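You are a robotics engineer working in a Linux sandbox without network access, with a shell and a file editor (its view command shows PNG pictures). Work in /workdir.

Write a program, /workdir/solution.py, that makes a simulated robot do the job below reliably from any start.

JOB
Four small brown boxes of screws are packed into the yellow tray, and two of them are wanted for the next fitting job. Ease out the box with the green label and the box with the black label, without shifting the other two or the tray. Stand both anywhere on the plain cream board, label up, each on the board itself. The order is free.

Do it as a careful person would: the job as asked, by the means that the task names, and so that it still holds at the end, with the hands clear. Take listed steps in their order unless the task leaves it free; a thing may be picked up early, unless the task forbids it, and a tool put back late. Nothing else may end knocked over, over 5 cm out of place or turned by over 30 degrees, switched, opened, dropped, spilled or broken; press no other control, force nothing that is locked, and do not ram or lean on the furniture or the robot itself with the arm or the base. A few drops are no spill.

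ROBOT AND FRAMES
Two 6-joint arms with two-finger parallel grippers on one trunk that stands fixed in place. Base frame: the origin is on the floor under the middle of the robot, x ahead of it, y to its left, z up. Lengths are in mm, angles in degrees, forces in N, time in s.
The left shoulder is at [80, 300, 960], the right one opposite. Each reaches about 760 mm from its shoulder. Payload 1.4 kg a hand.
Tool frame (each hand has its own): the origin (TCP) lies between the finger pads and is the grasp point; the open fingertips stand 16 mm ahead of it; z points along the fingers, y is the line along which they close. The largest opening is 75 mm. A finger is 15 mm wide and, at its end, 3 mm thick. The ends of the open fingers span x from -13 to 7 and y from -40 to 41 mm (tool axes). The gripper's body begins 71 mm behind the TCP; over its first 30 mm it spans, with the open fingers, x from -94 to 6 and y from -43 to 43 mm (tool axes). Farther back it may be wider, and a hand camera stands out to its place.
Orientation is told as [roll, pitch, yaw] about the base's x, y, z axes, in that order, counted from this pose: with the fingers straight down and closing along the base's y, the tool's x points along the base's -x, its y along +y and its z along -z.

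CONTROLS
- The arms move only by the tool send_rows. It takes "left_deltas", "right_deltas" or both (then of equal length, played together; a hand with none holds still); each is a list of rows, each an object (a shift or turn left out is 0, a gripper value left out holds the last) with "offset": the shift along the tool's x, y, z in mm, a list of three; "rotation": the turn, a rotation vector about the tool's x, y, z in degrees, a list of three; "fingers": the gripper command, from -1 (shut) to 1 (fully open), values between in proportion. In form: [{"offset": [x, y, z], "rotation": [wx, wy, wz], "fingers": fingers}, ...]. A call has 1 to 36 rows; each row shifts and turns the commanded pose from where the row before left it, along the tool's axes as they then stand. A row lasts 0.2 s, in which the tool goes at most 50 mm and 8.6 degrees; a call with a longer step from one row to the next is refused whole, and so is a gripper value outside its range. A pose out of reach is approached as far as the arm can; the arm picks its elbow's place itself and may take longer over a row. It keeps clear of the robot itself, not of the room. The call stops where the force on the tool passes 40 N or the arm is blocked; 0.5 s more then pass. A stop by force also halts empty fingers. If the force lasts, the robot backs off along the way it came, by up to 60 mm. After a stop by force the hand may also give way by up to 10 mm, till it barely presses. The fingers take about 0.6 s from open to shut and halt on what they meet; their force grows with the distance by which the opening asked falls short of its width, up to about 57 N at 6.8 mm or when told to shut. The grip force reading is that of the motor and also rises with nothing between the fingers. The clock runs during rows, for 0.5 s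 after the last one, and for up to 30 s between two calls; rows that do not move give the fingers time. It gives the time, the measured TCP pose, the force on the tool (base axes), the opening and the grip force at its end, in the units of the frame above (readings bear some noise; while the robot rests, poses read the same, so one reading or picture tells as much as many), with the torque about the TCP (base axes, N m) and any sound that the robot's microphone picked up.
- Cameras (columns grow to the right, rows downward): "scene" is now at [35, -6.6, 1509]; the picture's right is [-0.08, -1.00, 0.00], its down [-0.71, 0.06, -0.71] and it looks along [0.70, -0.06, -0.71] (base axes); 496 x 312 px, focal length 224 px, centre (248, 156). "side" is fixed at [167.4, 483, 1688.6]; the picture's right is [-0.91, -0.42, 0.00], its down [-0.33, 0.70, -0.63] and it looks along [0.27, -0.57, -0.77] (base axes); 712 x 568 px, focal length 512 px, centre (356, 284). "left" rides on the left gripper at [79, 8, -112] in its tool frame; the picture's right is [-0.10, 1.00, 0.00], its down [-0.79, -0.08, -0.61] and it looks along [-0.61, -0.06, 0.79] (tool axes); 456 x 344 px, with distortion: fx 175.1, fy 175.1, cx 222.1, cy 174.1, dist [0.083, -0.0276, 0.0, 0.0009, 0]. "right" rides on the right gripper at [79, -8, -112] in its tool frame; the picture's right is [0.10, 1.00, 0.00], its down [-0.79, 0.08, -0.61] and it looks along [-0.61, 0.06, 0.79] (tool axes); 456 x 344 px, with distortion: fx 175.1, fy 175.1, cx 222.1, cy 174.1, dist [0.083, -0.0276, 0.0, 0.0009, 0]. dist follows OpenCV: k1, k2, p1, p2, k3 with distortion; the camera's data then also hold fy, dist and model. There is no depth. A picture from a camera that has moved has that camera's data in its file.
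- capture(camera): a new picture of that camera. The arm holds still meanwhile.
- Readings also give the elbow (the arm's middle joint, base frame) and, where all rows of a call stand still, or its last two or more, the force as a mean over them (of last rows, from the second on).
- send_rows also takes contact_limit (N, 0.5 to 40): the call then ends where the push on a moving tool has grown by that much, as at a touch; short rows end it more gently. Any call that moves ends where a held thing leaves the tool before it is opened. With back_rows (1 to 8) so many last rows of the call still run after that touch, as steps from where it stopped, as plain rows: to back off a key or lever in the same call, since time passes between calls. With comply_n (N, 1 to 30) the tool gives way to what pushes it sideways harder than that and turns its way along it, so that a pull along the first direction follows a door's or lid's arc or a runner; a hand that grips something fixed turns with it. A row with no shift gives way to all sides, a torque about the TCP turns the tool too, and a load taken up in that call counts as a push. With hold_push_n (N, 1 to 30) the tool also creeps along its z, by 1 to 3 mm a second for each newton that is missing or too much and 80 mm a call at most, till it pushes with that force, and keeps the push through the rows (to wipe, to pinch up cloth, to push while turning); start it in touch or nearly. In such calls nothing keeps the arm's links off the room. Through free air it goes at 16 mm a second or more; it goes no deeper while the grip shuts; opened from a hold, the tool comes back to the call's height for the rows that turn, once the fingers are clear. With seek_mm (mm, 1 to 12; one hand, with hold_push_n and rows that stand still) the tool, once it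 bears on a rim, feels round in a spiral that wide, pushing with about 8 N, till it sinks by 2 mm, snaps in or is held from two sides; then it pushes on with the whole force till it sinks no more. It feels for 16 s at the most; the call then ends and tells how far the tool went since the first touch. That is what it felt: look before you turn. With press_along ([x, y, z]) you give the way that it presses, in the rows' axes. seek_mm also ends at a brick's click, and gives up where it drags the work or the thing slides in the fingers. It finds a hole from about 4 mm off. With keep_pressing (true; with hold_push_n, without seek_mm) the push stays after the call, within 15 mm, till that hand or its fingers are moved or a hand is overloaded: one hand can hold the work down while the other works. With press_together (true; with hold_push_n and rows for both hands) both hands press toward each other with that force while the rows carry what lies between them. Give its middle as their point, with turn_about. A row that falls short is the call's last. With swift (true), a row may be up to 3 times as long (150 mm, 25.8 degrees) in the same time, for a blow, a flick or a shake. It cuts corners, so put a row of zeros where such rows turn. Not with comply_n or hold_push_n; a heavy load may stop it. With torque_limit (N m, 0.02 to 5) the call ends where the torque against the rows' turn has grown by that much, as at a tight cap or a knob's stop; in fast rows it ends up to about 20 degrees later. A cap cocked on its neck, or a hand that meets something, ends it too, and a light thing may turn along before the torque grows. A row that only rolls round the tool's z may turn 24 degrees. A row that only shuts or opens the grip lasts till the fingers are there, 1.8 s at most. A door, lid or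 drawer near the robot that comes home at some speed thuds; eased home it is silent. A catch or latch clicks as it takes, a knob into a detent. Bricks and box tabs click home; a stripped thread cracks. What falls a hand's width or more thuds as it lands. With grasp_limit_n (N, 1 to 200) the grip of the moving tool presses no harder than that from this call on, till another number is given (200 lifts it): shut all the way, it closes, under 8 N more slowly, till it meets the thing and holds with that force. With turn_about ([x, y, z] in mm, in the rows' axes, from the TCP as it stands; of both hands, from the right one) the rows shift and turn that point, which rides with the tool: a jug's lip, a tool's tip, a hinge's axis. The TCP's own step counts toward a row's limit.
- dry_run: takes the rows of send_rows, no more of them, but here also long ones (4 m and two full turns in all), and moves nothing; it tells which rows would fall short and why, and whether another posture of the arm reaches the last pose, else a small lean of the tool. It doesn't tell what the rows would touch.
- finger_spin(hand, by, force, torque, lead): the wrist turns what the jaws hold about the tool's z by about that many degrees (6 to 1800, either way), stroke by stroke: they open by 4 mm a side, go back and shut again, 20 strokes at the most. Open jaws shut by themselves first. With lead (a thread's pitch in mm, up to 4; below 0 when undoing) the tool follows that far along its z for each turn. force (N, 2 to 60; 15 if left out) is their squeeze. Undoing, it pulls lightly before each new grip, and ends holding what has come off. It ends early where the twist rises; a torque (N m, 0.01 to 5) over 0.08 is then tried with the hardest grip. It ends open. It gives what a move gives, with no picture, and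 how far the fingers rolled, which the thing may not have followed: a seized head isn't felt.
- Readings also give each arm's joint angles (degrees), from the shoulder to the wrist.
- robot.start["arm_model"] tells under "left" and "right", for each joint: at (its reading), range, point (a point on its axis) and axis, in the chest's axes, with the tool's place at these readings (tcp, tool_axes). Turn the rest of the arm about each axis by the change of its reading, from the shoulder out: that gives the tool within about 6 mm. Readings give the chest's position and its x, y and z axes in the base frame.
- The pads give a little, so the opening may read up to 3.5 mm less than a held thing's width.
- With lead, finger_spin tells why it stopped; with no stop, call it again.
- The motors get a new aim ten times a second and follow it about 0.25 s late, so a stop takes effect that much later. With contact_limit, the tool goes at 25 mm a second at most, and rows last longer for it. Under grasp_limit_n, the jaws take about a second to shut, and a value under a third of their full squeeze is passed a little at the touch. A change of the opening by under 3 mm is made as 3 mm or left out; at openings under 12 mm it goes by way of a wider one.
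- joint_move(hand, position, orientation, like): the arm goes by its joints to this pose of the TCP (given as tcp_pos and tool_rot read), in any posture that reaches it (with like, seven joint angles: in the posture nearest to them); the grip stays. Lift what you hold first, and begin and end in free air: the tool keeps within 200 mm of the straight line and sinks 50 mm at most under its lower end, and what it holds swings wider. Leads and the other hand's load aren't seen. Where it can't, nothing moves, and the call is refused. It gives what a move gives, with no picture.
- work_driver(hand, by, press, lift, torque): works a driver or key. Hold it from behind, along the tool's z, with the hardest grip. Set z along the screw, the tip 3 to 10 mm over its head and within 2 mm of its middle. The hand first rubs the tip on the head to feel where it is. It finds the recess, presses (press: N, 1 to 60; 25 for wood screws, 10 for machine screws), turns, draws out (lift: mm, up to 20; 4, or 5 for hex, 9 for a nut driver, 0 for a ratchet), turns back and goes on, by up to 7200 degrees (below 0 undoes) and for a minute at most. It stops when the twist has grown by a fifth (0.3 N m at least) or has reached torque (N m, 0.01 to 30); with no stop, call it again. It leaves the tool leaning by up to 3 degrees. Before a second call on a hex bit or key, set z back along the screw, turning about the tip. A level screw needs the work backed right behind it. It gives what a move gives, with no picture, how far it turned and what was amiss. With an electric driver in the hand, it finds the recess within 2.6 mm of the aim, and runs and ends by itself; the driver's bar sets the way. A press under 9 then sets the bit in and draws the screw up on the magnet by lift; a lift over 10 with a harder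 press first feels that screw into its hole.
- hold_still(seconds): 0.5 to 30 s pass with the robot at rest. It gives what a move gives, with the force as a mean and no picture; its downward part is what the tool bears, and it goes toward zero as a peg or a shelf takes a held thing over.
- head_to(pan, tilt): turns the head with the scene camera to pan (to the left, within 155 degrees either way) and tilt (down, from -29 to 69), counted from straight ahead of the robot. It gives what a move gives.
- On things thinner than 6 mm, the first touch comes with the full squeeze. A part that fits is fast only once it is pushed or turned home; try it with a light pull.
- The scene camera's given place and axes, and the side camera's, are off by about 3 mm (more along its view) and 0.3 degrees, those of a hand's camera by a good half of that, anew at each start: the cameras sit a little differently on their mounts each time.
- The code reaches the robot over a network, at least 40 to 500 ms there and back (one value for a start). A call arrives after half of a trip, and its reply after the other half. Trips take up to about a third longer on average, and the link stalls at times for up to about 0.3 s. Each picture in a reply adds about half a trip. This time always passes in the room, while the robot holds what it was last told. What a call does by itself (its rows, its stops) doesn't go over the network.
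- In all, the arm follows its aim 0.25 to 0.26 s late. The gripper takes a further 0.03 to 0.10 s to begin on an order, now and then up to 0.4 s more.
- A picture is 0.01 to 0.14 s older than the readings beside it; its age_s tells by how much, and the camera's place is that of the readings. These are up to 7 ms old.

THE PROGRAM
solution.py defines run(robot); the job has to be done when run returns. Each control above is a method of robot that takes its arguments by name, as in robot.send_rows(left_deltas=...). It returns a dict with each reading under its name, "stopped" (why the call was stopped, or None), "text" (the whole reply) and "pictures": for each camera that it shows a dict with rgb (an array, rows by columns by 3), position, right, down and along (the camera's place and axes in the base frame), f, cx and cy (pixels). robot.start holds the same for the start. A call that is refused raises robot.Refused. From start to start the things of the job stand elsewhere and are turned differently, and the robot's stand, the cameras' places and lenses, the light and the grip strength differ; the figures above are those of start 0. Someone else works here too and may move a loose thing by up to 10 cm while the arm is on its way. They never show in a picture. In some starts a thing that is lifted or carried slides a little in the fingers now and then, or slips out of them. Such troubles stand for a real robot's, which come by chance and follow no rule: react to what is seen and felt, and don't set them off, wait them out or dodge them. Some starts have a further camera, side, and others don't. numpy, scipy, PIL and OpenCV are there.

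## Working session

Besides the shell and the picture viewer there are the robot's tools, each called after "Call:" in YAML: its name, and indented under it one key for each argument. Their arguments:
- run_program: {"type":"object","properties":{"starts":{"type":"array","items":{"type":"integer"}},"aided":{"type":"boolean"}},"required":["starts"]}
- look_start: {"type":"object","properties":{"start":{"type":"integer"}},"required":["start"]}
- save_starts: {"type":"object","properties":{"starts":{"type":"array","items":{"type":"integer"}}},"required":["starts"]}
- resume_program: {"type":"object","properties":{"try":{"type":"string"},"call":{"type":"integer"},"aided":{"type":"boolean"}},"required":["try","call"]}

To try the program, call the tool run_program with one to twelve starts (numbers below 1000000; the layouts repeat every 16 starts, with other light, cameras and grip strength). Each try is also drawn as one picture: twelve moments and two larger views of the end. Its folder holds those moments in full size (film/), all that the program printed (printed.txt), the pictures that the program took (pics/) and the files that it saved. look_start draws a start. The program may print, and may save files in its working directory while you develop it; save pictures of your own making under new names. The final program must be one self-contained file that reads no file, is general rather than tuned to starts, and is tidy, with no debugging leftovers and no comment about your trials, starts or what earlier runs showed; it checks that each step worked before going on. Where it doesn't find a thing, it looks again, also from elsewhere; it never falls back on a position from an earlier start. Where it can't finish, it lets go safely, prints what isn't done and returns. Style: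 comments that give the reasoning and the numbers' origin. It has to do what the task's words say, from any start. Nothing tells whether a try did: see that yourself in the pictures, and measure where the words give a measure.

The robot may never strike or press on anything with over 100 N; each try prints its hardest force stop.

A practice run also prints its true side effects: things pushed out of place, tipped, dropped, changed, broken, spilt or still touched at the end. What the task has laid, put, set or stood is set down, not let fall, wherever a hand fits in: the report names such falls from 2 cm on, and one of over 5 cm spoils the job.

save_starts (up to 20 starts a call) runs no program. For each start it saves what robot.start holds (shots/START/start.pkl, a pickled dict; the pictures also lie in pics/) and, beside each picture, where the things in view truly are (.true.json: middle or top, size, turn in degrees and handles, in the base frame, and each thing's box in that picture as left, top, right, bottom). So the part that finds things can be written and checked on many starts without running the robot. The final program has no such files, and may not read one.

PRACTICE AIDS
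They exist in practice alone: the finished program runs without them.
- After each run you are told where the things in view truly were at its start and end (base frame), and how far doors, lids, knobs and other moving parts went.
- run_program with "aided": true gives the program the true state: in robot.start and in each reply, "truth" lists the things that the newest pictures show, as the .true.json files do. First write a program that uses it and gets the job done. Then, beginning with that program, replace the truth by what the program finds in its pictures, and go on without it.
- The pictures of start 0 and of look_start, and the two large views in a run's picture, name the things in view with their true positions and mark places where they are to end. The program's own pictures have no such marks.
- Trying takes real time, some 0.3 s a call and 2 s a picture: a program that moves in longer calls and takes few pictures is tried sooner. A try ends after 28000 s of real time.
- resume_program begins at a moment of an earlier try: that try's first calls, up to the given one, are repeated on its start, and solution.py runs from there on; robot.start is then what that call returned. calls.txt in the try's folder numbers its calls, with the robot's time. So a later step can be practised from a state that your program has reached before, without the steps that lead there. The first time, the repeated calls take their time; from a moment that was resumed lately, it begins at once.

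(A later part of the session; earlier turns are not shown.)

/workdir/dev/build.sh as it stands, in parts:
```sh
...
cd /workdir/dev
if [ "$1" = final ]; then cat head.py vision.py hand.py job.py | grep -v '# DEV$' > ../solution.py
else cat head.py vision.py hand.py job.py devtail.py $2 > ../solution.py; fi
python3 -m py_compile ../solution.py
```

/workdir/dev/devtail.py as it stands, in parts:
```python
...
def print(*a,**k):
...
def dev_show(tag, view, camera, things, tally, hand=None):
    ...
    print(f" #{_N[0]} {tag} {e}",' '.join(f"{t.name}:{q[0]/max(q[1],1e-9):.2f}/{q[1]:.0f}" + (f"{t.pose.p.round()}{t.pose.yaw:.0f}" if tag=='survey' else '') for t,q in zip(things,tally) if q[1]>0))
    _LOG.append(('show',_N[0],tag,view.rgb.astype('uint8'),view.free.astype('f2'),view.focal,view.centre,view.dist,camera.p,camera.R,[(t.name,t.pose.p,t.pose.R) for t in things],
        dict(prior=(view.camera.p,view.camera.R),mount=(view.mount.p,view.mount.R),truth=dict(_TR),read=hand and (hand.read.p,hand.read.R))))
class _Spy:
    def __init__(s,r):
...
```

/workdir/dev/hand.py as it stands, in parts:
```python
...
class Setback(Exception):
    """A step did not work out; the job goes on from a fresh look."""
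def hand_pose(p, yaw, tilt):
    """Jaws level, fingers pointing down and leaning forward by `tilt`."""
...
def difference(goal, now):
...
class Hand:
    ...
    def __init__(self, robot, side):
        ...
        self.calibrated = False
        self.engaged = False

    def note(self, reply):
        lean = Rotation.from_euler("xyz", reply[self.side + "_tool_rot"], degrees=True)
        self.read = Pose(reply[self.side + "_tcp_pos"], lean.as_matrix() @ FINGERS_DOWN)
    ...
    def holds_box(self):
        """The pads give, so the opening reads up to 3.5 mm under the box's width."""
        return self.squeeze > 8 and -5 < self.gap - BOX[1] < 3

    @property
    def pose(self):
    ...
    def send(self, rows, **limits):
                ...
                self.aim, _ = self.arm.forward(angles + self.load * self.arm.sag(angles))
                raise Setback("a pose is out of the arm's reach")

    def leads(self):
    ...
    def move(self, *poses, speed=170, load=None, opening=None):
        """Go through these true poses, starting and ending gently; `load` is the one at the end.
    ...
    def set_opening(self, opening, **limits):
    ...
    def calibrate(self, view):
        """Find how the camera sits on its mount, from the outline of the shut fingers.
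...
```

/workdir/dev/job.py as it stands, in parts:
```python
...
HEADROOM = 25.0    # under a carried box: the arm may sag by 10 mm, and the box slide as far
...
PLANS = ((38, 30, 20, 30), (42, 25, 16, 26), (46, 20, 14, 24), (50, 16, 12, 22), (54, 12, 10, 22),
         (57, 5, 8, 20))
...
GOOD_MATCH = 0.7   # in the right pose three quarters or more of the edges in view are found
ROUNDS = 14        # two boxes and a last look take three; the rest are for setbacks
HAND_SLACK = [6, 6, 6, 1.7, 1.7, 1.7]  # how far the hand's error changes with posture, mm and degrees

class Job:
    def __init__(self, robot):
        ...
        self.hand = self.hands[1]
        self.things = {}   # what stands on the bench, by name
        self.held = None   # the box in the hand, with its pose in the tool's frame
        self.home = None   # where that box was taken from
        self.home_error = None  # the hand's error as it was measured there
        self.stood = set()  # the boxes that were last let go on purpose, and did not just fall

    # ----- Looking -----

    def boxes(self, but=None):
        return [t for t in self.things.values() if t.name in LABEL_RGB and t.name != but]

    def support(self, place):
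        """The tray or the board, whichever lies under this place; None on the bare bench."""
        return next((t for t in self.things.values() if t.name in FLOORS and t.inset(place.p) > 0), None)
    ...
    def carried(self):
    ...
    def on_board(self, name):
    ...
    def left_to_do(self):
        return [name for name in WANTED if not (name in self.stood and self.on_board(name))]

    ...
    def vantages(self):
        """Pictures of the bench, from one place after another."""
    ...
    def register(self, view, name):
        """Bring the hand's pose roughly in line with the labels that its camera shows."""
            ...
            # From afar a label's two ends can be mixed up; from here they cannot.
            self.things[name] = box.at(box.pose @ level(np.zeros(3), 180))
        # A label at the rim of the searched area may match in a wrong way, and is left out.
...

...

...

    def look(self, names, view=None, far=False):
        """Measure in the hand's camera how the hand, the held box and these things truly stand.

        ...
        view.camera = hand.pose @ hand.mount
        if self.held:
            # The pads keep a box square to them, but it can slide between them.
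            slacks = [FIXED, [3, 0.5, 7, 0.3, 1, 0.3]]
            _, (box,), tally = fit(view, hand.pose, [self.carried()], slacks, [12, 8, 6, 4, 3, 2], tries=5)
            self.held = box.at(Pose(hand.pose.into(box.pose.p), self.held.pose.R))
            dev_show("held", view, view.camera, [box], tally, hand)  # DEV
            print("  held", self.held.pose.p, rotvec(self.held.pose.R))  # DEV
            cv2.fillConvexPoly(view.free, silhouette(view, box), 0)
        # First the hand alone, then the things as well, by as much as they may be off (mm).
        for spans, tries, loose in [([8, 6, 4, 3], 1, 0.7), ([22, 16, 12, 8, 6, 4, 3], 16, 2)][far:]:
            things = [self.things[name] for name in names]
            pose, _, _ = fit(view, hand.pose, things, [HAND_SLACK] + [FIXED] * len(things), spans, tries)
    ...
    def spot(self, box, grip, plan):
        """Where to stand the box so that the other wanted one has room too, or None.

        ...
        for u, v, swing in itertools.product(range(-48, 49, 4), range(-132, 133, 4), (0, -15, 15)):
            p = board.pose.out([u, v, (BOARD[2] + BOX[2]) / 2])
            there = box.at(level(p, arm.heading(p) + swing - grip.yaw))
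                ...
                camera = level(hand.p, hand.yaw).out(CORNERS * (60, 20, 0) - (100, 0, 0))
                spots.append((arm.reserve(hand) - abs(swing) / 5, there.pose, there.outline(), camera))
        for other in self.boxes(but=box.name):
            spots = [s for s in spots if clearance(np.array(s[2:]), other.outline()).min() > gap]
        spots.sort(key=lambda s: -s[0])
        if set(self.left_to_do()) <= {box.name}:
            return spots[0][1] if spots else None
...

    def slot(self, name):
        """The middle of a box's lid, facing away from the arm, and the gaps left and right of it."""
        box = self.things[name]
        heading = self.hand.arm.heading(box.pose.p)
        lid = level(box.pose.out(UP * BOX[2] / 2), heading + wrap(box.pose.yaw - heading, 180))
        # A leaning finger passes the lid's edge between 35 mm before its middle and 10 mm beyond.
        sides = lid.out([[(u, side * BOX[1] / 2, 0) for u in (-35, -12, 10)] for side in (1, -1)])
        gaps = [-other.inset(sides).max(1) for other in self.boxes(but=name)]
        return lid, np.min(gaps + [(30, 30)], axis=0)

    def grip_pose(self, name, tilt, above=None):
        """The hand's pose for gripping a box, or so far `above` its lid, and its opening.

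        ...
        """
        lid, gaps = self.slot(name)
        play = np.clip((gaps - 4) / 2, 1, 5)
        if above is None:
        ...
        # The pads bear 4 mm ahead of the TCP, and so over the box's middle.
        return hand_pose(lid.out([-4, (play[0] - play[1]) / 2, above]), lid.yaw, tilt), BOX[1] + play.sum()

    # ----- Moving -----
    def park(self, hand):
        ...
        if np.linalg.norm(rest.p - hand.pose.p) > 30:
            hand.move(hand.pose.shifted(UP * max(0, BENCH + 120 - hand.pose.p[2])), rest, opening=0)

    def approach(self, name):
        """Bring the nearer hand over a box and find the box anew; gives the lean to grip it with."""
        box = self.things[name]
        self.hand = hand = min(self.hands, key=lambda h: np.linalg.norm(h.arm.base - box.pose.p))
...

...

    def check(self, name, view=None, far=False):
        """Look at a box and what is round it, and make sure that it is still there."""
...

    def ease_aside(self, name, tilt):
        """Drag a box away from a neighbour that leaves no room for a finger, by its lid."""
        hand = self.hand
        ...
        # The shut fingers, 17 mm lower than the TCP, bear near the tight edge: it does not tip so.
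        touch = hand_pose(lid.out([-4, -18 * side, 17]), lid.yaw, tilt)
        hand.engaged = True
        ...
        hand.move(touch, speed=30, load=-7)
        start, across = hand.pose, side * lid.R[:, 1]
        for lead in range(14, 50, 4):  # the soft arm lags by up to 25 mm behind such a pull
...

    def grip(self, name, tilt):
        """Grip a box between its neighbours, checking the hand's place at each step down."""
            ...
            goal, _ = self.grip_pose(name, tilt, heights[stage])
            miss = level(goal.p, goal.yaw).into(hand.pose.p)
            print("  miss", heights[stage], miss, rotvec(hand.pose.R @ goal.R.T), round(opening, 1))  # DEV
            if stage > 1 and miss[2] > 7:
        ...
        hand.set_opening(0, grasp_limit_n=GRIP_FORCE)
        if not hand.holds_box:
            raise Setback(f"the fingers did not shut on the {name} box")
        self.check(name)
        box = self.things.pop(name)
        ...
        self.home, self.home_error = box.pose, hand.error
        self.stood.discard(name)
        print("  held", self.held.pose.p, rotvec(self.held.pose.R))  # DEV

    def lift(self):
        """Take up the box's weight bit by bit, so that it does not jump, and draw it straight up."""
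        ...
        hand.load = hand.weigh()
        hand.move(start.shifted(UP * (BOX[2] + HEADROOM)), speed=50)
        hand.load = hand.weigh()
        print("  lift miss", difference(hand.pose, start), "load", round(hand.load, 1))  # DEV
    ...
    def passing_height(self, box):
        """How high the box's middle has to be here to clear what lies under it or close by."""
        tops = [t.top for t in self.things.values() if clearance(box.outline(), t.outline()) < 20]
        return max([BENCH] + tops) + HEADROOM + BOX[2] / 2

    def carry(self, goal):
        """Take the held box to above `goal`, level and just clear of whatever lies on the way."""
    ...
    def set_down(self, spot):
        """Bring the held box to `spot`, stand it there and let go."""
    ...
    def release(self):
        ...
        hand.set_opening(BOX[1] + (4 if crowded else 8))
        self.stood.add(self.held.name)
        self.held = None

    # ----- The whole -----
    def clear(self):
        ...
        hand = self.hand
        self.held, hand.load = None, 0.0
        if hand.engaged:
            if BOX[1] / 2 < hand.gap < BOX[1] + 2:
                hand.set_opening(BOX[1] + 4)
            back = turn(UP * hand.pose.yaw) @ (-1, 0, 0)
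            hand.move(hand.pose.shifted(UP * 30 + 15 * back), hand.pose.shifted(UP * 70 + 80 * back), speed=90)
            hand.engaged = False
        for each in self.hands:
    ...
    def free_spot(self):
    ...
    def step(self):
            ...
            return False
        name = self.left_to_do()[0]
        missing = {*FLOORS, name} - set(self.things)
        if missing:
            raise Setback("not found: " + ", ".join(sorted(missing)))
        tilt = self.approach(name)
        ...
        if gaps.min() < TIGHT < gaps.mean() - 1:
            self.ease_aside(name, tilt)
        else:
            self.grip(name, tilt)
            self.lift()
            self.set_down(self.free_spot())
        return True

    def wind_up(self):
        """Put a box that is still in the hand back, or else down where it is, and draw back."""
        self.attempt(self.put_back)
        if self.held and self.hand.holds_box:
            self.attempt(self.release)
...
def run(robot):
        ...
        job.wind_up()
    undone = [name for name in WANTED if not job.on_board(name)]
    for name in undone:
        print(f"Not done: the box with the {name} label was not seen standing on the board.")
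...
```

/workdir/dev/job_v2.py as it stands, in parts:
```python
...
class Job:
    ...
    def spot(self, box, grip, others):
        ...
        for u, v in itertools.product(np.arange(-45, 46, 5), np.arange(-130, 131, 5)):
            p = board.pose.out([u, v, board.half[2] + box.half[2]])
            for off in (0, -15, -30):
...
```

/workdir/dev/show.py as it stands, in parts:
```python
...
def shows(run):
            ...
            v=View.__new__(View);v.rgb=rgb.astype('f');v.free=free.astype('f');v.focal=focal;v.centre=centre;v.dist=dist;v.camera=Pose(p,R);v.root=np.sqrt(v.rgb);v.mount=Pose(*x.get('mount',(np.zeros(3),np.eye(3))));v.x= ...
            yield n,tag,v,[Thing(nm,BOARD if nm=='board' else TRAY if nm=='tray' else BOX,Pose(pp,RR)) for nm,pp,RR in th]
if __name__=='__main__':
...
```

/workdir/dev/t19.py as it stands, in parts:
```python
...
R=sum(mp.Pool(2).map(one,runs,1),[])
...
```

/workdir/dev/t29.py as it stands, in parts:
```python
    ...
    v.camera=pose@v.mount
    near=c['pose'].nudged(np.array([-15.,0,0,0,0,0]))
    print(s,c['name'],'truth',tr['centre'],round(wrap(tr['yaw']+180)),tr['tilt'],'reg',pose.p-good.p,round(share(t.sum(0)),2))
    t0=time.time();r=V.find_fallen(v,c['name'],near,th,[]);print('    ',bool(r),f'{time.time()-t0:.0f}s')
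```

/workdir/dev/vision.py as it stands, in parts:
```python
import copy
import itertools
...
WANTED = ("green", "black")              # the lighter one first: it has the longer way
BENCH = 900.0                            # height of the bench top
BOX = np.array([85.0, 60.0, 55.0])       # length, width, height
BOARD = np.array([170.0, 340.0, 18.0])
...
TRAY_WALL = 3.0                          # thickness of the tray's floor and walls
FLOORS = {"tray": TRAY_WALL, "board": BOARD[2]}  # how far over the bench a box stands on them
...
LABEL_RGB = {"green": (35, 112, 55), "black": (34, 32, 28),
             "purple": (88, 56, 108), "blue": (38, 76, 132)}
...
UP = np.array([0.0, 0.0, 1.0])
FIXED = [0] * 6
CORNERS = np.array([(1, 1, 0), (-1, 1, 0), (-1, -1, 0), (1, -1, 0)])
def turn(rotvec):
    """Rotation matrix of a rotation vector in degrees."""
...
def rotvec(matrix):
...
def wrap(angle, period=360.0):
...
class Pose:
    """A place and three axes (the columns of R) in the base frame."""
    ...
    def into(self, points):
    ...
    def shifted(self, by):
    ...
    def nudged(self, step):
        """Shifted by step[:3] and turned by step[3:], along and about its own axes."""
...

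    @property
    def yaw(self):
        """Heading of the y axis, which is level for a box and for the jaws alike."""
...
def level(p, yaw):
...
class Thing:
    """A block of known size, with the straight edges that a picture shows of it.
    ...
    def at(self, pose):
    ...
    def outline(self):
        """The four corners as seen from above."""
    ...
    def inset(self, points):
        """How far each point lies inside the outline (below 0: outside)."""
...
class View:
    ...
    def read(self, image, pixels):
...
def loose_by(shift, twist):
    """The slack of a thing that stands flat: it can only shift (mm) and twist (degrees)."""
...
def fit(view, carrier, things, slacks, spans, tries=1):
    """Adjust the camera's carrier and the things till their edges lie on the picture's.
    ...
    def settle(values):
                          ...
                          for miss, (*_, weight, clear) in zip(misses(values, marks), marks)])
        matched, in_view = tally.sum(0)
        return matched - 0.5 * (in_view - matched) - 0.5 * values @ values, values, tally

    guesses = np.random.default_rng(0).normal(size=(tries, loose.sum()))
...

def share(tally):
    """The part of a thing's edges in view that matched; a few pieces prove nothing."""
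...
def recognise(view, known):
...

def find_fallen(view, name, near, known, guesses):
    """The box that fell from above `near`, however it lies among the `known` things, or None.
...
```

```bash
cd /workdir/dev; python3 - <<'EOF'
s=open('vision.py').read()
i=s.index('def find_fallen')
s=s[:i]+'''def resting_poses(box, known):
    """The ways in which a box may have come to rest, as far round its place as it can roll."""
    tray = known["tray"]
    # It keeps its heading, or takes that of the edge over which it tips.
    yaws = box.pose.yaw + np.array([0, wrap(tray.pose.yaw - box.pose.yaw, 180)])
    for along, across, yaw in itertools.product(range(-36, 37, 18), range(-108, 109, 12), yaws):
        p = box.pose.out([along, across, 0])
        floor = max([BENCH + TRAY_WALL] + [t.top for t in known.values() if t is not tray and t.inset(p) > 0])
        yield level([*p[:2], floor + box.half[2]], yaw), False
        if abs(tray.inset(p)) < 45:
            # Aslant from the rim down to the board, or up to a box: the middle's height, and the roll.
            for (height, roll), sign in itertools.product(((46, 25), (66, 30)), (1, -1)):
                yield level([*p[:2], BENCH + height], yaw).rolled(sign * roll), True


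def find_fallen(view, name, near, known, seen):
    """A box that fell about `near`, however it lies among the `known` things, or None.

    No label need show, so its edges are tried in all its resting poses, and where it was `seen`.
    """
    guesses = [(seen, False)] if seen else []
    for lid in (0, 1, -1):
        box = Thing(name, BOX, near, lid)
        guesses += [(box.at(pose), aslant) for pose, aslant in resting_poses(box, known)]

    def possible(box, aslant):
        # One that overlaps another box only borrows that one's edges. Aslant is 11 to 45 degrees.
        apart = [np.abs(t.pose.into(box.pose.p) / BOX).max() for t in known.values() if t.name in LABEL_RGB]
        return min(apart, default=1) > 0.85 and (not aslant or 0.7 < box.pose.R[2, 2] < 0.98)

    def best_fits(guesses, around, spans):
        fits = []
        for box, aslant in guesses:
            if possible(box, aslant):
                slacks = [FIXED, [12, 8, 6, 10, 3, 10] if aslant else loose_by(12, 10)] + [FIXED] * len(around)
                _, things, tally = fit(view, view.carrier, [box] + around, slacks, spans)
                fits.append((tally[0], things[0], aslant))
        return sorted(fits, key=lambda f: -worth(f[0]))

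    # The box alone is quick to fit; then the best are judged with what may hide parts of them.
    fits = best_fits(guesses, [], [14, 11, 8, 5, 3, 2])[:80]
    fits = best_fits([f[1:] for f in fits], list(known.values()), [3, 2, 2])
    dev_fits(fits)  # DEV
    # The true pose matches nine tenths of its edges; a wrong one seldom over four fifths.
    return fits[0][1] if fits and share(fits[0][0]) > 0.8 else None
'''
s=s.replace('''        matched, in_view = tally.sum(0)
        return matched - 0.5 * (in_view - matched) - 0.5 * values @ values, values, tally
''','''        return worth(tally.sum(0)) - 0.5 * values @ values, values, tally
''')
s=s.replace('''def share(tally):''','''def worth(tally):
    """How much speaks for a pose: the edges that matched, less half of those that did not."""
    return tally[0] - 0.5 * (tally[1] - tally[0])


def share(tally):''')
s=s.replace('''    @property
    def yaw(self):''','''    def rolled(self, angle):
        return self.nudged([0, 0, 0, angle, 0, 0])

    def end_for_end(self):
        return self.nudged([0, 0, 0, 0, 0, 180])

    @property
    def yaw(self):''')
s=s.replace("import copy","import copy")
open('vision.py','w').write(s)

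s=open('hand.py').read()
s=s.replace('''        self.engaged = False

    def note(self, reply):
''','''        self.engaged = False  # whether the fingers may be down among the things
        self.adrift = False   # whether `aim`, the robot's commanded pose, is known only roughly

    def note(self, reply):
        self.reply = reply
''')
s=s.replace('''        """The pads give, so the opening reads up to 3.5 mm under the box's width."""
        return self.squeeze > 8 and -5 < self.gap - BOX[1] < 3
''','''        """The pads give, so the opening reads up to 3.5 mm under the box's width or height."""
        return self.squeeze > 8 and BOX[2] - 4 < self.gap < BOX[1] + 3
''')
s=s.replace('''                raise Setback("a pose is out of the arm's reach")
''','''                self.adrift = True
                raise Setback("a pose is out of the arm's reach")

    def anchor(self):
        """In free air, command the present pose outright: rows only ever add to the command."""
        position, orientation, like = (self.reply[f"{self.side}_{key}"]
                                       for key in ("tcp_pos", "tool_rot", "joint angles"))
        self.note(self.reply)
        self.aim, self.adrift = self.read, False
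        self.note(self.robot.joint_move(hand=self.side, position=position, orientation=orientation, like=like))
        print("  anchor", difference(self.read, self.aim), self.reply["text"][:200])  # DEV
''')
open('hand.py','w').write(s)

s=open('job.py').read()
def rep(a,b):
    global s
    assert s.count(a)==1,(s.count(a),a)
    s=s.replace(a,b)
rep('''ROUNDS = 14        # two boxes and a last look take three; the rest are for setbacks
''','''ROUNDS = 18        # two boxes and a last look take three; the rest are for setbacks
''')
rep('''        self.stood = set()  # the boxes that were last let go on purpose, and did not just fall
''','''        self.fallen = {}   # about where a box fell, till it has been stood on the board
        self.tries = dict.fromkeys(WANTED, 0)
''')
rep('''if not (name in self.stood and self.on_board(name))]''','''if name in self.fallen or not self.on_board(name)]''')
rep('''        self.things = {}
        for view in self.vantages():
            self.things = recognise(view, self.things)
            if len(self.things) == len(FLOORS) + len(LABEL_RGB):
                break
''','''        # What a fallen box hides, or makes hard to know, is kept as it was last seen.
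        kept, self.things = self.things if self.fallen else {}, {}
        for view in self.vantages():
            self.things = {**kept, **recognise(view, self.things)}
            if {*self.things, *self.fallen} == {*FLOORS, *LABEL_RGB}:
                break
''')
rep('''box.at(box.pose @ level(np.zeros(3), 180))''','''box.at(box.pose.end_for_end())''')
rep('''[u, v, (BOARD[2] + BOX[2]) / 2])''','''[u, v, board.half[2] + box.half[2]])''')
rep('''                spots.append((arm.reserve(hand) - abs(swing) / 5, there.pose, there.outline(), camera))
''','''                # So does the hand beside a box that is to be tipped up.
                room = there.pose.out(CORNERS * (box.half + (0, 28 * abs(box.lid), 0)) - (0, 28 * box.lid, 0))
                spots.append((arm.reserve(hand) - abs(swing) / 5, there.pose, room, camera))
''')
rep('''        if set(self.left_to_do()) <= {box.name}:''','''        if box.lid or set(self.left_to_do()) <= {box.name}:''')
rep('''    def slot(self, name):
        """The middle of a box's lid, facing away from the arm, and the gaps left and right of it."""
        box = self.things[name]
        heading = self.hand.arm.heading(box.pose.p)
        lid = level(box.pose.out(UP * BOX[2] / 2), heading + wrap(box.pose.yaw - heading, 180))
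        # A leaning finger passes the lid's edge between 35 mm before its middle and 10 mm beyond.
        sides = lid.out([[(u, side * BOX[1] / 2, 0) for u in (-35, -12, 10)] for side in (1, -1)])
        gaps = [-other.inset(sides).max(1) for other in self.boxes(but=name)]
        return lid, np.min(gaps + [(30, 30)], axis=0)
''','''    def outward(self, pose):
        """The pose, with its x pointing away from the arm."""
        return pose if abs(wrap(pose.yaw - self.hand.arm.heading(pose.p))) < 90 else pose.end_for_end()

    def slot(self, name):
        """The middle of a box's top, and the gaps left and right of it."""
        box = self.things[name]
        top = self.outward(box.pose @ level(UP * box.half[2], 0))
        # A leaning finger passes the top's edge between 35 mm before its middle and 10 mm beyond.
        sides = top.out([[(u, side * box.half[1], 0) for u in (-35, -12, 10)] for side in (1, -1)])
        gaps = [-other.inset(sides).max(1) for other in self.boxes(but=name) if other.top > box.pose.p[2]]
        return top, np.min(gaps + [(30, 30)], axis=0)
''')
rep('''or so far `above` its lid, and its opening.''','''or so far `above` its top, and its opening.''')
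rep('''        lid, gaps = self.slot(name)
        play = np.clip''','''        top, gaps = self.slot(name)
        play = np.clip''')
rep('''        return hand_pose(lid.out([-4, (play[0] - play[1]) / 2, above]), lid.yaw, tilt), BOX[1] + play.sum()
''','''        pose = top @ hand_pose([-4, (play[0] - play[1]) / 2, above], 0, tilt)
        return pose, 2 * self.things[name].half[1] + play.sum()
''')
rep('''rest, opening=0)

''','''rest, opening=0)
        if hand.adrift:
            hand.anchor()

''')
i=s.index('    def approach(self, name):');j=s.index('    def check(self, name')
s=s[:i]+'''    def hover(self, top):
        """A picture from above and behind a box's top, whence it shows past the shut fingers."""
        hand = self.hand
        vantage = self.outward(top) @ hand_pose([-59, 0, 80], 0, 27)
        back = turn(UP * vantage.yaw) @ (-1, 0, 0)
        hand.move(vantage.shifted(back * max(0, 25 - hand.arm.reserve(vantage))), opening=0)
        view = hand.view()
        if not hand.calibrated:
            hand.calibrate(view)
        return view

    def seek(self, name):
        """Find a box that has fallen. It may lie aslant, on its side or on another box."""
        seen = self.things.pop(name, None)
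        for along, across in ((0, 0), (-50, 40), (50, -40)):
            place = self.fallen[name]
            near = level([*place.out([along, across, 0])[:2], BENCH + BOARD[2] + BOX[2]], place.yaw)
            view = self.hover(near)
            self.look(list(self.things), view, far=True)
            box = find_fallen(view, name, near, self.things, seen)
            if box:
                self.things[name], self.fallen[name] = box, box.pose
                return
        raise Setback(f"the {name} box is not found where it fell")

    def approach(self, name):
        """Bring the nearer hand over a box and find the box anew; gives the lean to grip it with."""
        place = self.fallen.get(name) or self.things[name].pose
        self.hand = min(self.hands, key=lambda h: np.linalg.norm(h.arm.base - place.p))
        if name in self.fallen:
            self.seek(name)
        else:
            view = self.hover(self.slot(name)[0])
            self.register(view, name)
            self.check(name, view, far=True)
        print("  gaps", self.slot(name)[1])  # DEV
        box = self.things[name]
        self.home = box.pose
        for plan in PLANS:
            tilt, reserve = plan[:2]
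            over, _ = self.grip_pose(name, tilt, 80)
            if self.hand.arm.reserve(over) > reserve and self.spot(box, hand_pose(UP * BOX[2] / 2, 0, tilt), plan):
                print("  plan", name, plan)  # DEV
                return tilt
        raise Setback(f"the {name} box and a free place on the board are not both within reach")

'''+s[j:]
rep('''        lid, gaps = self.slot(name)
        # The fingers go''','''        top, gaps = self.slot(name)
        # The fingers go''')
rep('''for a finger, by its lid."""''','''for a finger, by its top."""''')
rep('''touch = hand_pose(lid.out([-4, -18 * side, 17]), lid.yaw, tilt)''','''touch = top @ hand_pose([-4, -18 * side, 17], 0, tilt)''')
rep('''side * lid.R[:, 1]''','''side * top.R[:, 1]''')
rep('''            miss = level(goal.p, goal.yaw).into(hand.pose.p)
''','''            miss = (hand.pose.p - goal.p) @ self.things[name].pose.R
''')
rep('''        if not hand.holds_box:
            raise Setback(f"the fingers did not shut on the {name} box")
''','''        # The opening also tells a box's width from its height, and so which way up it is.
        if not (hand.holds_box and -4 < hand.gap - 2 * self.things[name].half[1] < 1.5):
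            raise Setback(f"the fingers did not shut on the {name} box as they should")
''')
rep('''        self.stood.discard(name)
''','')
rep('''        hand.move(start.shifted(UP * (BOX[2] + HEADROOM)), speed=50)
''','''        hand.move(start.shifted(UP * (self.passing_height(self.held.at(self.home)) - self.home.p[2])), speed=50)
''')
rep('''+ HEADROOM + BOX[2] / 2
''','''+ HEADROOM + box.half[2]
''')
rep('''        self.stood.add(self.held.name)
        self.held = None
''','''        self.held = None

    def tip_up(self, spot):
        """Roll a box that lay on its side past its balance, and let it down from its edge.

        A quarter turn would bring a finger under it. The balance lies at 43 degrees; at 56
        its middle is 10 mm higher than when flat, and the lower finger clears the board by as much.
        """
        self.fallen[self.held.name] = spot
        self.carry(spot)
        self.set_down(spot.rolled(56 * self.held.lid).shifted(UP * 10))
''')
rep('''        self.held, hand.load = None, 0.0
        if hand.engaged:
            if BOX[1] / 2 < hand.gap < BOX[1] + 2:
                hand.set_opening(BOX[1] + 4)
            back = turn(UP * hand.pose.yaw) @ (-1, 0, 0)
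            hand.move(hand.pose.shifted(UP * 30 + 15 * back), hand.pose.shifted(UP * 70 + 80 * back), speed=90)
''','''        if self.held:
            self.fallen[self.held.name] = self.carried().pose
        self.held, hand.load = None, 0.0
        if hand.engaged:
            if BOX[1] / 2 < hand.gap < BOX[1] + 2:
                hand.set_opening(BOX[1] + 4)
            # Out along the jaws' faces, which are not upright round a box that leans.
            back = turn(UP * hand.pose.yaw) @ (-1, 0, 0)
            out = hand.pose.shifted(30 * np.cross(hand.pose.R[:, 1], back) + 15 * back)
            hand.move(out, out.shifted(UP * 40 + 65 * back), speed=90)
''')
rep('''        name = self.left_to_do()[0]
        missing = {*FLOORS, name} - set(self.things)
        if missing:
''','''        # A fallen box comes first, as it may lie in the other's way. One that keeps failing waits.
        name = min(self.left_to_do(), key=lambda n: (n not in self.fallen, self.tries[n] // 4))
        self.tries[name] += 1
        missing = {*FLOORS, name} - {*self.things, *self.fallen}
        if missing:
''')
rep('''            self.ease_aside(name, tilt)
        else:
            self.grip(name, tilt)
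            self.lift()
            self.set_down(self.free_spot())
        return True
''','''            self.ease_aside(name, tilt)
            return True
        self.grip(name, tilt)
        self.lift()
        if self.held.lid:
            self.tip_up(self.free_spot())
        else:
            self.set_down(self.free_spot())
            self.fallen.pop(name, None)
        return True
''')
rep('''    undone = [name for name in WANTED if not job.on_board(name)]
''','''    undone = job.left_to_do()
''')
open('job.py','w').write(s)

s=open('devtail.py').read()
s=s.replace('''class _Spy:''','''def dev_fits(fits):
    shown=[]
    for t,b,_ in fits:
        k=[x for x in shown if x[0].lid==b.lid and np.abs(np.r_[x[0].pose.p-b.pose.p,rotvec(x[0].pose.R.T@b.pose.R)]).max()<7]
        if k: k[0][1]+=1
        else: shown.append([b,1,t])
    for b,n,t in shown[:2]: print(f'  fallen {worth(t):.1f} {t} x{n} lid {b.lid}',b.pose.p,Rotation.from_matrix(b.pose.R).as_euler('xyz',degrees=True))
class _Spy:''')
s=s.replace("[(t.name,t.pose.p,t.pose.R) for t in things],","[(t.name,t.pose.p,t.pose.R,t.lid) for t in things],")
open('devtail.py','w').write(s)
s=open('show.py').read()
s=s.replace("Pose(pp,RR)) for nm,pp,RR in th]","Pose(pp,RR),*l) for nm,pp,RR,*l in th]")
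open('show.py','w').write(s)
s=open('t29.py').read()
s=s.replace("near=c['pose'].nudged(np.array([-15.,0,0,0,0,0]))","near=c['pose']").replace("near,th,[])","near,{t.name:t for t in th},None)")
open('t29.py','w').write(s)
EOF
(python3 t29.py 1000 1001 1003 1005 1006 > /tmp/a.txt & python3 t29.py 1007 1008 1009 1010 1011 > /tmp/b.txt; wait); cat /tmp/a.txt /tmp/b.txt | cut -c1-100; cat t19.py | head -30
```

```text
1000 green truth [532.0, -220.0, 930.0] 0 0 reg [ 0.6 -0.3  0.3] 0.93
    32.7 [33.5 35.1] x3 lid 0 [ 1.1 -2.7  0.5] [ 0.   0.  -0.1]
    22.4 [27.6 38.1] x2 lid 0 [-13.7  -2.6   0.5] [0.  0.  0.3]
     True 11s
1001 green truth [459.0, -141.0, 985.0] 17 0 reg [ 0.2 -0.1 -0. ] 0.78
    24.8 [26.3 29.1] x5 lid 0 [2.3 1.  0.5] [ 0.   0.  16.4]
    11.5 [17.2 28.5] x1 lid 0 [-1.1 12.4  0.5] [ 0.  0. 19.]
     True 12s
1003 green truth [514.0, -53.0, 948.0] 1 90 reg [0.3 0.  0.6] 0.92
    19.6 [20.4 22.1] x12 lid 1 [ 3.1 -2.9  0. ] [0.  0.  1.1]
    16.9 [23.6 37.1] x1 lid -1 [-12.  -82.1  40. ] [ 0.   0.  -0.5]
     True 11s
1005 green truth [516.0, -65.0, 946.0] 0 65 reg [ 0.1 -0.1  0.1] 0.88
    22.4 [22.8 23.6] x14 lid 1 [-1.8  0.7  1.3] [25.5 -0.8  0.3]
    17.9 [20.  24.2] x4 lid 1 [-4.3 -2.1  7.5] [25.8 11.3  6.3]
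     True 13s
1006 green truth [482.0, 50.0, 945.0] -5 0 reg [-0.8  0.8 -3.9] 0.85
    26.2 [27.7 30.7] x4 lid 0 [3.4 6.5 0.5] [ 0.   0.  -4.5]
    16.8 [22.1 32.7] x1 lid 0 [-9.4  7.7  0.5] [ 0.   0.  -5.2]
     True 13s
1007 green truth [536.0, -220.0, 930.0] 0 0 reg [ 0.5  0.  -0.1] 0.92
    27.1 [28.2 30.4] x4 lid 0 [-0.5 -1.7  0.5] [0.  0.  0.8]
    21.4 [30.3 48. ] x2 lid -1 [-31.1  55.6  58. ] [ 0.   0.  -0.1]
     True 6s
1008 green truth [514.0, -3.0, 945.0] 7 0 reg [ 0.1 -0.1 -0. ] 0.83
    25.0 [25.8 27.5] x7 lid 0 [  6.  -33.1   0.5] [0.  0.  8.5]
    17.6 [23.7 35.9] x2 lid 0 [ -4.6 -48.   22.2] [-27.8   0.8   0.7]
     True 13s
1009 black truth [459.0, -227.0, 933.0] 12 90 reg [ 1.2 -0.1  0.4] 0.96
    36.0 [38.2 42.4] x3 lid -1 [9.  2.3 0. ] [ 0.   0.  12.2]
    27.1 [31.4 40.1] x2 lid 0 [12.1  0.6 -2.5] [ 0.   0.  12.7]
     True 12s
1010 black truth [439.0, -15.0, 945.0] 0 64 reg [ 0.3 -0.1  0.1] 0.87
    23.4 [24.2 25.8] x14 lid 1 [ 2.9 -4.8  2.6] [25.9  0.3 -0.3]
    17.0 [25.3 41.9] x8 lid -1 [ 2.9 -4.8  2.6] [25.9  0.3 -0.3]
     True 13s
1011 black truth [566.0, -26.0, 948.0] 18 90 reg [ 0.3 -0.  -0. ] 0.94
    10.8 [15.4 24.6] x1 lid -1 [121.8 -92.1  -3.4] [17.   0.  11.3]
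    10.8 [12.7 16.5] x1 lid -1 [ 27.3 -57.4 -15. ] [ 0.   0.  11.6]
     False 14s
# offline: search schedules for the far look
from show import *
import vision as V, inspect, multiprocessing as mp
src=inspect.getsource(V.fit)
src=src.replace("def settle(values):\n        for span in spans:","def settle(job):\n        values,spans_=job\n        for span in spans_:")
src=src.replace("_, values, tally = max(map(settle, guesses), key=lambda result: result[0])","res=list(map(settle,[(g,spans[i%len(spans)]) for i,g in enumerate(guesses)]));sc,values,tally=max(res,key=lambda r:r[0])")
src=src.replace("return camera @ view.mount.inverse(), moved, tally","return camera @ view.mount.inverse(), [r[0] for r in res], tally")
ns=dict(V.__dict__);exec(src,ns);fit2=ns['fit']
HS=[5,5,5,2,2,2]
S={'A':([[22,16,12,8,6,4,3]],1.5),'B':([[12,8,6,4,3]],1.5),'C':([[8,6,4,3]],1.5),'D':([[12,8,5,3]],1.0),'E':([[16,10,6,3]],1.5)}
def one(run):
    out=[];prev=None
    for n,tag,v,th in shows(run):
        if tag=='far' and prev:
            v.mount=Pose(v.mount.p,frame(v.mount.R.T));v.camera=Pose(v.x['prior'][0],frame(v.x['prior'][1].T));hand=v.carrier
            things=[t for t in prev if t.name in [q.name for q in th]]
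            r={}
            for k,(sp,m) in S.items():
                t0=time.time();pose,sc,ta=fit2(v,hand,things,[np.multiply(HS,m)]+[FIXED]*len(things),sp,tries=40)
                r[k]=(np.array(sc),time.time()-t0,pose,ta)
            out.append((run,n,r))
        if tag!='held': prev=th
    return out
runs=[f.split('/')[-1] for f in sorted(glob.glob('/workdir/runs/009_*')+glob.glob('/workdir/runs/010_*'))]
R=sum(mp.Pool(2).map(one,runs,1),[])
pickle.dump(R,open('/tmp/t19.pkl','wb'))
```

```bash
cd /workdir/dev; ls; cat build.sh; wc -l head.py vision.py hand.py job.py devtail.py
```

```text
base0.py
build.sh
col.py
devtail.py
fell.py
fing.py
fit0.py
fit1.py
hand.py
hand_v1.py
head.py
job.py
job_v1.py
job_v2.py
job_v3.py
job_v4.py
job_v5.py
kin.py
leads.py
mkres.py
mont.py
show.py
solution_016.py
stiff.py
summ.py
t1.py
t10.py
t11.py
t12.py
t13.py
t14.py
t15.py
t16.py
t17.py
t18.py
t19.py
t19b.py
t2.py
t20.py
t21.py
t22.py
t23.py
t24.py
t25.py
t26.py
t27.py
t28.py
t29.py
t3.py
t4.py
t5.py
t6.py
t7.py
t8.py
t9.py
vision.py
vision_v1.py
vision_v2.py
vision_v3.py
vt.py
x_block.py
x_data.py
x_deep.py
x_drop.py
x_fault.py
x_res.py
#!/bin/bash
cd /workdir/dev
if [ "$1" = final ]; then cat head.py vision.py hand.py job.py | grep -v '# DEV$' > ../solution.py
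else cat head.py vision.py hand.py job.py devtail.py $2 > ../solution.py; fi
python3 -m py_compile ../solution.py
    9 head.py
  525 vision.py
  249 hand.py
  507 job.py
   54 devtail.py
 1344 total
```

```bash
cd /workdir/dev; cat head.py hand.py
```

```text
"""Take the green and the black box of screws out of the tray and stand them on the board.

The head camera finds the tray, the board and the four boxes. The gaps between the boxes are
only 14 mm and the arm's readings are off by more than half of that, so the hand is steered by
its own camera: a model of the boxes is laid over the edges in each picture, which tells where
the hand truly is. Each box is gripped across its width, drawn straight up, carried low and
lowered till the board bears it. The work goes in rounds that each begin with a fresh look, so a
box that slips out, or a thing that has been moved, is simply dealt with in the next round.
"""


# ---------------------------------------------------------------------------
# The arm and its hand
# ---------------------------------------------------------------------------
FINGERS_DOWN = np.diag([-1.0, 1.0, -1.0])
FULL_OPENING = 75.0
# The joints act as springs of 80 (arm) and 10 (wrist) N m a radian, and friction holds
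# each at rest within this many degrees of its command. Both follow from how far the
# joint readings trail the command, with and without a load. A newton at the fingers
# pulls them down by some 6 mm, so a box of screws has to be allowed for.
STIFFNESS = np.array([80.0, 80.0, 80.0, 10.0, 10.0, 10.0])
FRICTION = np.array([0.3, 0.7, 0.6, 0.5, 0.4, 0.25])
# Half width of the two shut fingers (second row) along the tool's z (first row),
# measured in the hand camera on their face toward it, at tool x = 6.
WEDGE = np.array([[-43.0, -33.0, -23.0, -13.0, -3.0, 7.0], [20.7, 16.0, 11.2, 7.0, 5.0, 3.2]])


class Setback(Exception):
    """A step did not work out; the job goes on from a fresh look."""


def hand_pose(p, yaw, tilt):
    """Jaws level, fingers pointing down and leaning forward by `tilt`."""
    return Pose(p, turn(UP * yaw) @ turn([0, -tilt, 0]) @ FINGERS_DOWN)


def between(a, b, share):
    return Pose(a.p + share * (b.p - a.p), a.R @ turn(share * rotvec(a.R.T @ b.R)))


def difference(goal, now):
    return np.r_[goal.p - now.p, rotvec(goal.R @ now.R.T)]


class Arm:
    """The geometry of one arm, from the robot's own model of it."""

    def __init__(self, start, side):
        model = {key: np.array(value) for key, value in start["arm_model"][side].items()}
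        self.used = model["range"][:, 0] < model["range"][:, 1]
        self.zero = model["at"][self.used]
        self.points = model["point"][self.used] + start["chest position"]
        self.axes = [axis / np.linalg.norm(axis) for axis in model["axis"][self.used]]
        self.tool = Pose(model["tcp"] + start["chest position"], frame(model["tool_axes"]))
        base, shoulder, elbow, wrist, _, roll = self.points
        self.base = np.array([base[0], base[1], shoulder[2]])
        self.shoulder_out = np.linalg.norm(shoulder - self.base)
        self.length = np.linalg.norm(elbow - shoulder) + np.linalg.norm(wrist - elbow)
        # The hand swings sideways about a knuckle, where the last two axes cross. The
        # wrist's pitch axis lies `wrist_back` behind that and `wrist_up` toward the hand's back.
        knuckle = roll + self.axes[5] * ((self.points[4] - roll) @ self.axes[5])
        self.knuckle = self.tool.into(knuckle)
        self.wrist_up = abs((wrist - knuckle) @ self.axes[4])
        self.wrist_back = np.sqrt(np.sum((wrist - knuckle) ** 2) - self.wrist_up ** 2)

    def forward(self, angles):
        """The tool's pose, and how it shifts and turns for one degree of each joint."""
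        link, hinges = IDENTITY, []
        for angle, point, axis in zip(angles - self.zero, self.points, self.axes):
            hinges.append((link.out(point), link.R @ axis))
            swing = turn(axis * angle)
            link = link @ Pose(point - swing @ point, swing)
        tool = link @ self.tool
        return tool, np.transpose([np.r_[np.radians(np.cross(axis, tool.p - point)), axis]
                                   for point, axis in hinges])

    def solve(self, pose, angles):
        """The joint angles for `pose`, by damped Newton steps from `angles`."""
        for _ in range(12):
            tool, rates = self.forward(angles)
            step = np.linalg.solve(rates.T @ rates + 0.002 * np.eye(6), rates.T @ difference(pose, tool))
            angles = angles + np.clip(step, -8, 8)
            if np.abs(step).max() < 0.005:
                break
        return angles

    def sag(self, angles):
        """The degrees by which each joint must lead to bear one newton at the fingers."""
        lever = np.degrees(self.forward(angles)[1][2]) / 1000
        return np.degrees(lever / STIFFNESS)

    def reserve(self, pose):
        """How much of the arm's stretch is left at this pose (mm)."""
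        x, y, up = pose.out(self.knuckle) - self.base
        out = np.hypot(x, y)
        lean = np.arctan2(pose.R[:2, 2] @ (x, y) / out, -pose.R[2, 2])
        sin, cos = np.sin(lean), np.cos(lean)
        return self.length - np.hypot(out - self.shoulder_out - self.wrist_back * sin + self.wrist_up * cos,
                                      up + self.wrist_back * cos + self.wrist_up * sin)

    def heading(self, point):
        """The yaw at which the hand points straight outward at this place."""
        return np.degrees(np.arctan2(point[1] - self.base[1], point[0] - self.base[0]))


class Hand:
    """One arm's hand. `read` is what its motors tell, `pose` where it truly is."""

    def __init__(self, robot, side):
        self.robot, self.side, self.arm = robot, side, Arm(robot.start, side)
        self.note(robot.start)
        self.aim = self.read
        self.error = IDENTITY
        self.load = 0.0
        self.nominal_mount = self.read.inverse() @ View(robot.start["pictures"][side]).camera
        self.mount = self.nominal_mount
        self.calibrated = False
        self.engaged = False  # whether the fingers may be down among the things
        self.adrift = False   # whether `aim`, the robot's commanded pose, is known only roughly

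    def note(self, reply):
        self.reply = reply
        lean = Rotation.from_euler("xyz", reply[self.side + "_tool_rot"], degrees=True)
        self.read = Pose(reply[self.side + "_tcp_pos"], lean.as_matrix() @ FINGERS_DOWN)
        self.angles = np.array(reply[self.side + "_joint angles"])[self.arm.used]
        self.gap = reply[self.side + "_finger_gap"]
        self.squeeze = reply[self.side + "_finger_force"]

    @property
    def holds_box(self):
        """The pads give, so the opening reads up to 3.5 mm under the box's width or height."""
        return self.squeeze > 8 and BOX[2] - 4 < self.gap < BOX[1] + 3

    @property
    def pose(self):
        return self.read @ self.error

    def place_at(self, pose):
        """Take note that the hand was seen to be at `pose`."""
        # The motors and the head camera are each off by 15 mm at most.
        if np.linalg.norm(pose.p - self.read.p) > 40:
            raise Setback("the things have been moved")
        self.error = self.read.inverse() @ pose

    def send(self, rows, **limits):
        for first in range(0, len(rows), 36):
            reply = self.robot.send_rows(**{self.side + "_deltas": rows[first:first + 36]}, **limits)
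            self.note(reply)
            if reply["stopped"]:
                self.aim = self.read
                raise Setback(reply["stopped"])
            if "out of reach" in reply["text"]:
                # The remaining rows were dropped, and the command leads by the load alone.
                angles, _ = self.leads()
                self.aim, _ = self.arm.forward(angles + self.load * self.arm.sag(angles))
                self.adrift = True
                raise Setback("a pose is out of the arm's reach")

    def anchor(self):
        """In free air, command the present pose outright: rows only ever add to the command."""
        position, orientation, like = (self.reply[f"{self.side}_{key}"]
                                       for key in ("tcp_pos", "tool_rot", "joint angles"))
        self.note(self.reply)
        self.aim, self.adrift = self.read, False
        self.note(self.robot.joint_move(hand=self.side, position=position, orientation=orientation, like=like))
        print("  anchor", difference(self.read, self.aim), self.reply["text"][:200])  # DEV

    def leads(self):
        """The joint angles, and by how much the command is ahead of each."""
        angles = self.arm.solve(self.read, self.angles)
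        return angles, self.arm.solve(self.aim, angles) - angles

    def weigh(self):
        """The load that best explains the joints' leads (N, good to about 0.7)."""
        angles, leads = self.leads()
        per_newton = self.arm.sag(angles) / FRICTION
        return per_newton @ (leads / FRICTION) / (per_newton @ per_newton)

    def move(self, *poses, speed=170, load=None, opening=None):
        """Go through these true poses, starting and ending gently; `load` is the one at the end.

        The command leads each joint by what its share of the load and its friction take.
        """
        path = [self.read, *(pose @ self.error.inverse() for pose in poses)]
        # A degree of turn counts as 6 mm, which keeps a row well under its 8.6 degrees.
        marks = np.cumsum([0] + [max(np.linalg.norm(b.p - a.p), 1e-6,
                                     6 * np.linalg.norm(rotvec(a.R.T @ b.R)))
                                 for a, b in zip(path, path[1:])])
        load = self.load if load is None else load
        strides = np.ones(int(marks[-1] / (0.2 * speed) + abs(load - self.load)) + 2)
        strides[[0, -1]] = 0.5
        angles, leads = self.leads()
        drag = np.clip(leads - self.load * self.arm.sag(angles), -2 * FRICTION, 2 * FRICTION)
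        rows = []
        for share in np.cumsum(strides) / strides.sum():
            done = share * marks[-1]
            leg = int(np.clip(np.searchsorted(marks, done) - 1, 0, len(poses) - 1))
            goal = between(path[leg], path[leg + 1], (done - marks[leg]) / (marks[leg + 1] - marks[leg]))
            change = self.arm.solve(goal, angles) - angles
            angles = angles + change
            # Three quarters of the friction, so that a joint which runs easier does not overshoot.
            # What it proved to need beyond that is kept for small corrections, and fades on the way.
            way = np.sign(change)
            drag += way * np.clip(0.75 * FRICTION - way * drag, -0.15 * np.abs(change), 6 * np.abs(change))
            borne = self.load + share * (load - self.load)
            rows += self.rows_to(self.arm.forward(angles + drag + borne * self.arm.sag(angles))[0])
        if opening is not None:
            rows[0]["fingers"] = 2 * opening / FULL_OPENING - 1
        self.load = load
        self.send(rows)

    def rows_to(self, aim):
        """The row that takes the command to `aim`, or several if it would be too long."""
        start, rows = self.aim, []
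        whole = difference(aim, start)
        count = int(max(np.linalg.norm(whole[:3]) / 48, np.linalg.norm(whole[3:]) / 8.3)) + 1
        for share in np.arange(1, count + 1) / count:
            there = between(start, aim, share)
            step, self.aim = self.aim.inverse() @ there, there
            rows.append({"offset": step.p.tolist(), "rotation": rotvec(step.R).tolist()})
        return rows

    def set_opening(self, opening, **limits):
        self.send([{"fingers": 2 * opening / FULL_OPENING - 1}, {"offset": [0, 0, 0]}], **limits)

    def view(self):
        view = View(self.robot.capture(camera=self.side)["pictures"][self.side])
        self.read = view.camera @ self.nominal_mount.inverse()
        view.camera, view.mount = self.pose @ self.mount, self.mount
        mask_hand(view, self.pose, self.gap)
        return view

    def calibrate(self, view):
        """Find how the camera sits on its mount, from the outline of the shut fingers.

        It is off by up to about 3 mm, as much as a finger has to spare between two boxes.
        """
        z = np.arange(WEDGE[0, 0], WEDGE[0, -1])
        half = np.interp(z, *WEDGE)
        shifts = np.array([(0, y, z) for y in np.arange(-6, 6.1, 0.2)
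                           for z in np.arange(-8, 8.1, 0.5)])
        light = np.log(view.rgb.mean(2) + 10)

        def light_at(y):
            points = np.stack([np.full_like(z, 6), y, z], 1) + shifts[:, None]
            return view.read(light, view.pixels(self.pose.out(points)))

        contrast = [np.clip(light_at(side * (half + 0.7)) - light_at(side * (half - 0.7)), -0.1, 0.5)
                    for side in (-1, 1)]
        best = (contrast[0] + contrast[1]).mean(1).argmax()
        print("CAL", shifts[best], contrast[0][best].mean().round(2), contrast[1][best].mean().round(2))  # DEV
        if min(side[best].mean() for side in contrast) < 0.1:
            return
        # Only the part across the line of sight can be seen, and only it matters.
        sight = np.array([6.0, 0.0, -10.0]) - self.mount.p
        shift = shifts[best] - sight * (shifts[best] @ sight) / (sight @ sight)
        self.mount, self.calibrated = self.mount.shifted(-shift), True
        view.camera, view.mount = self.pose @ self.mount, self.mount
```

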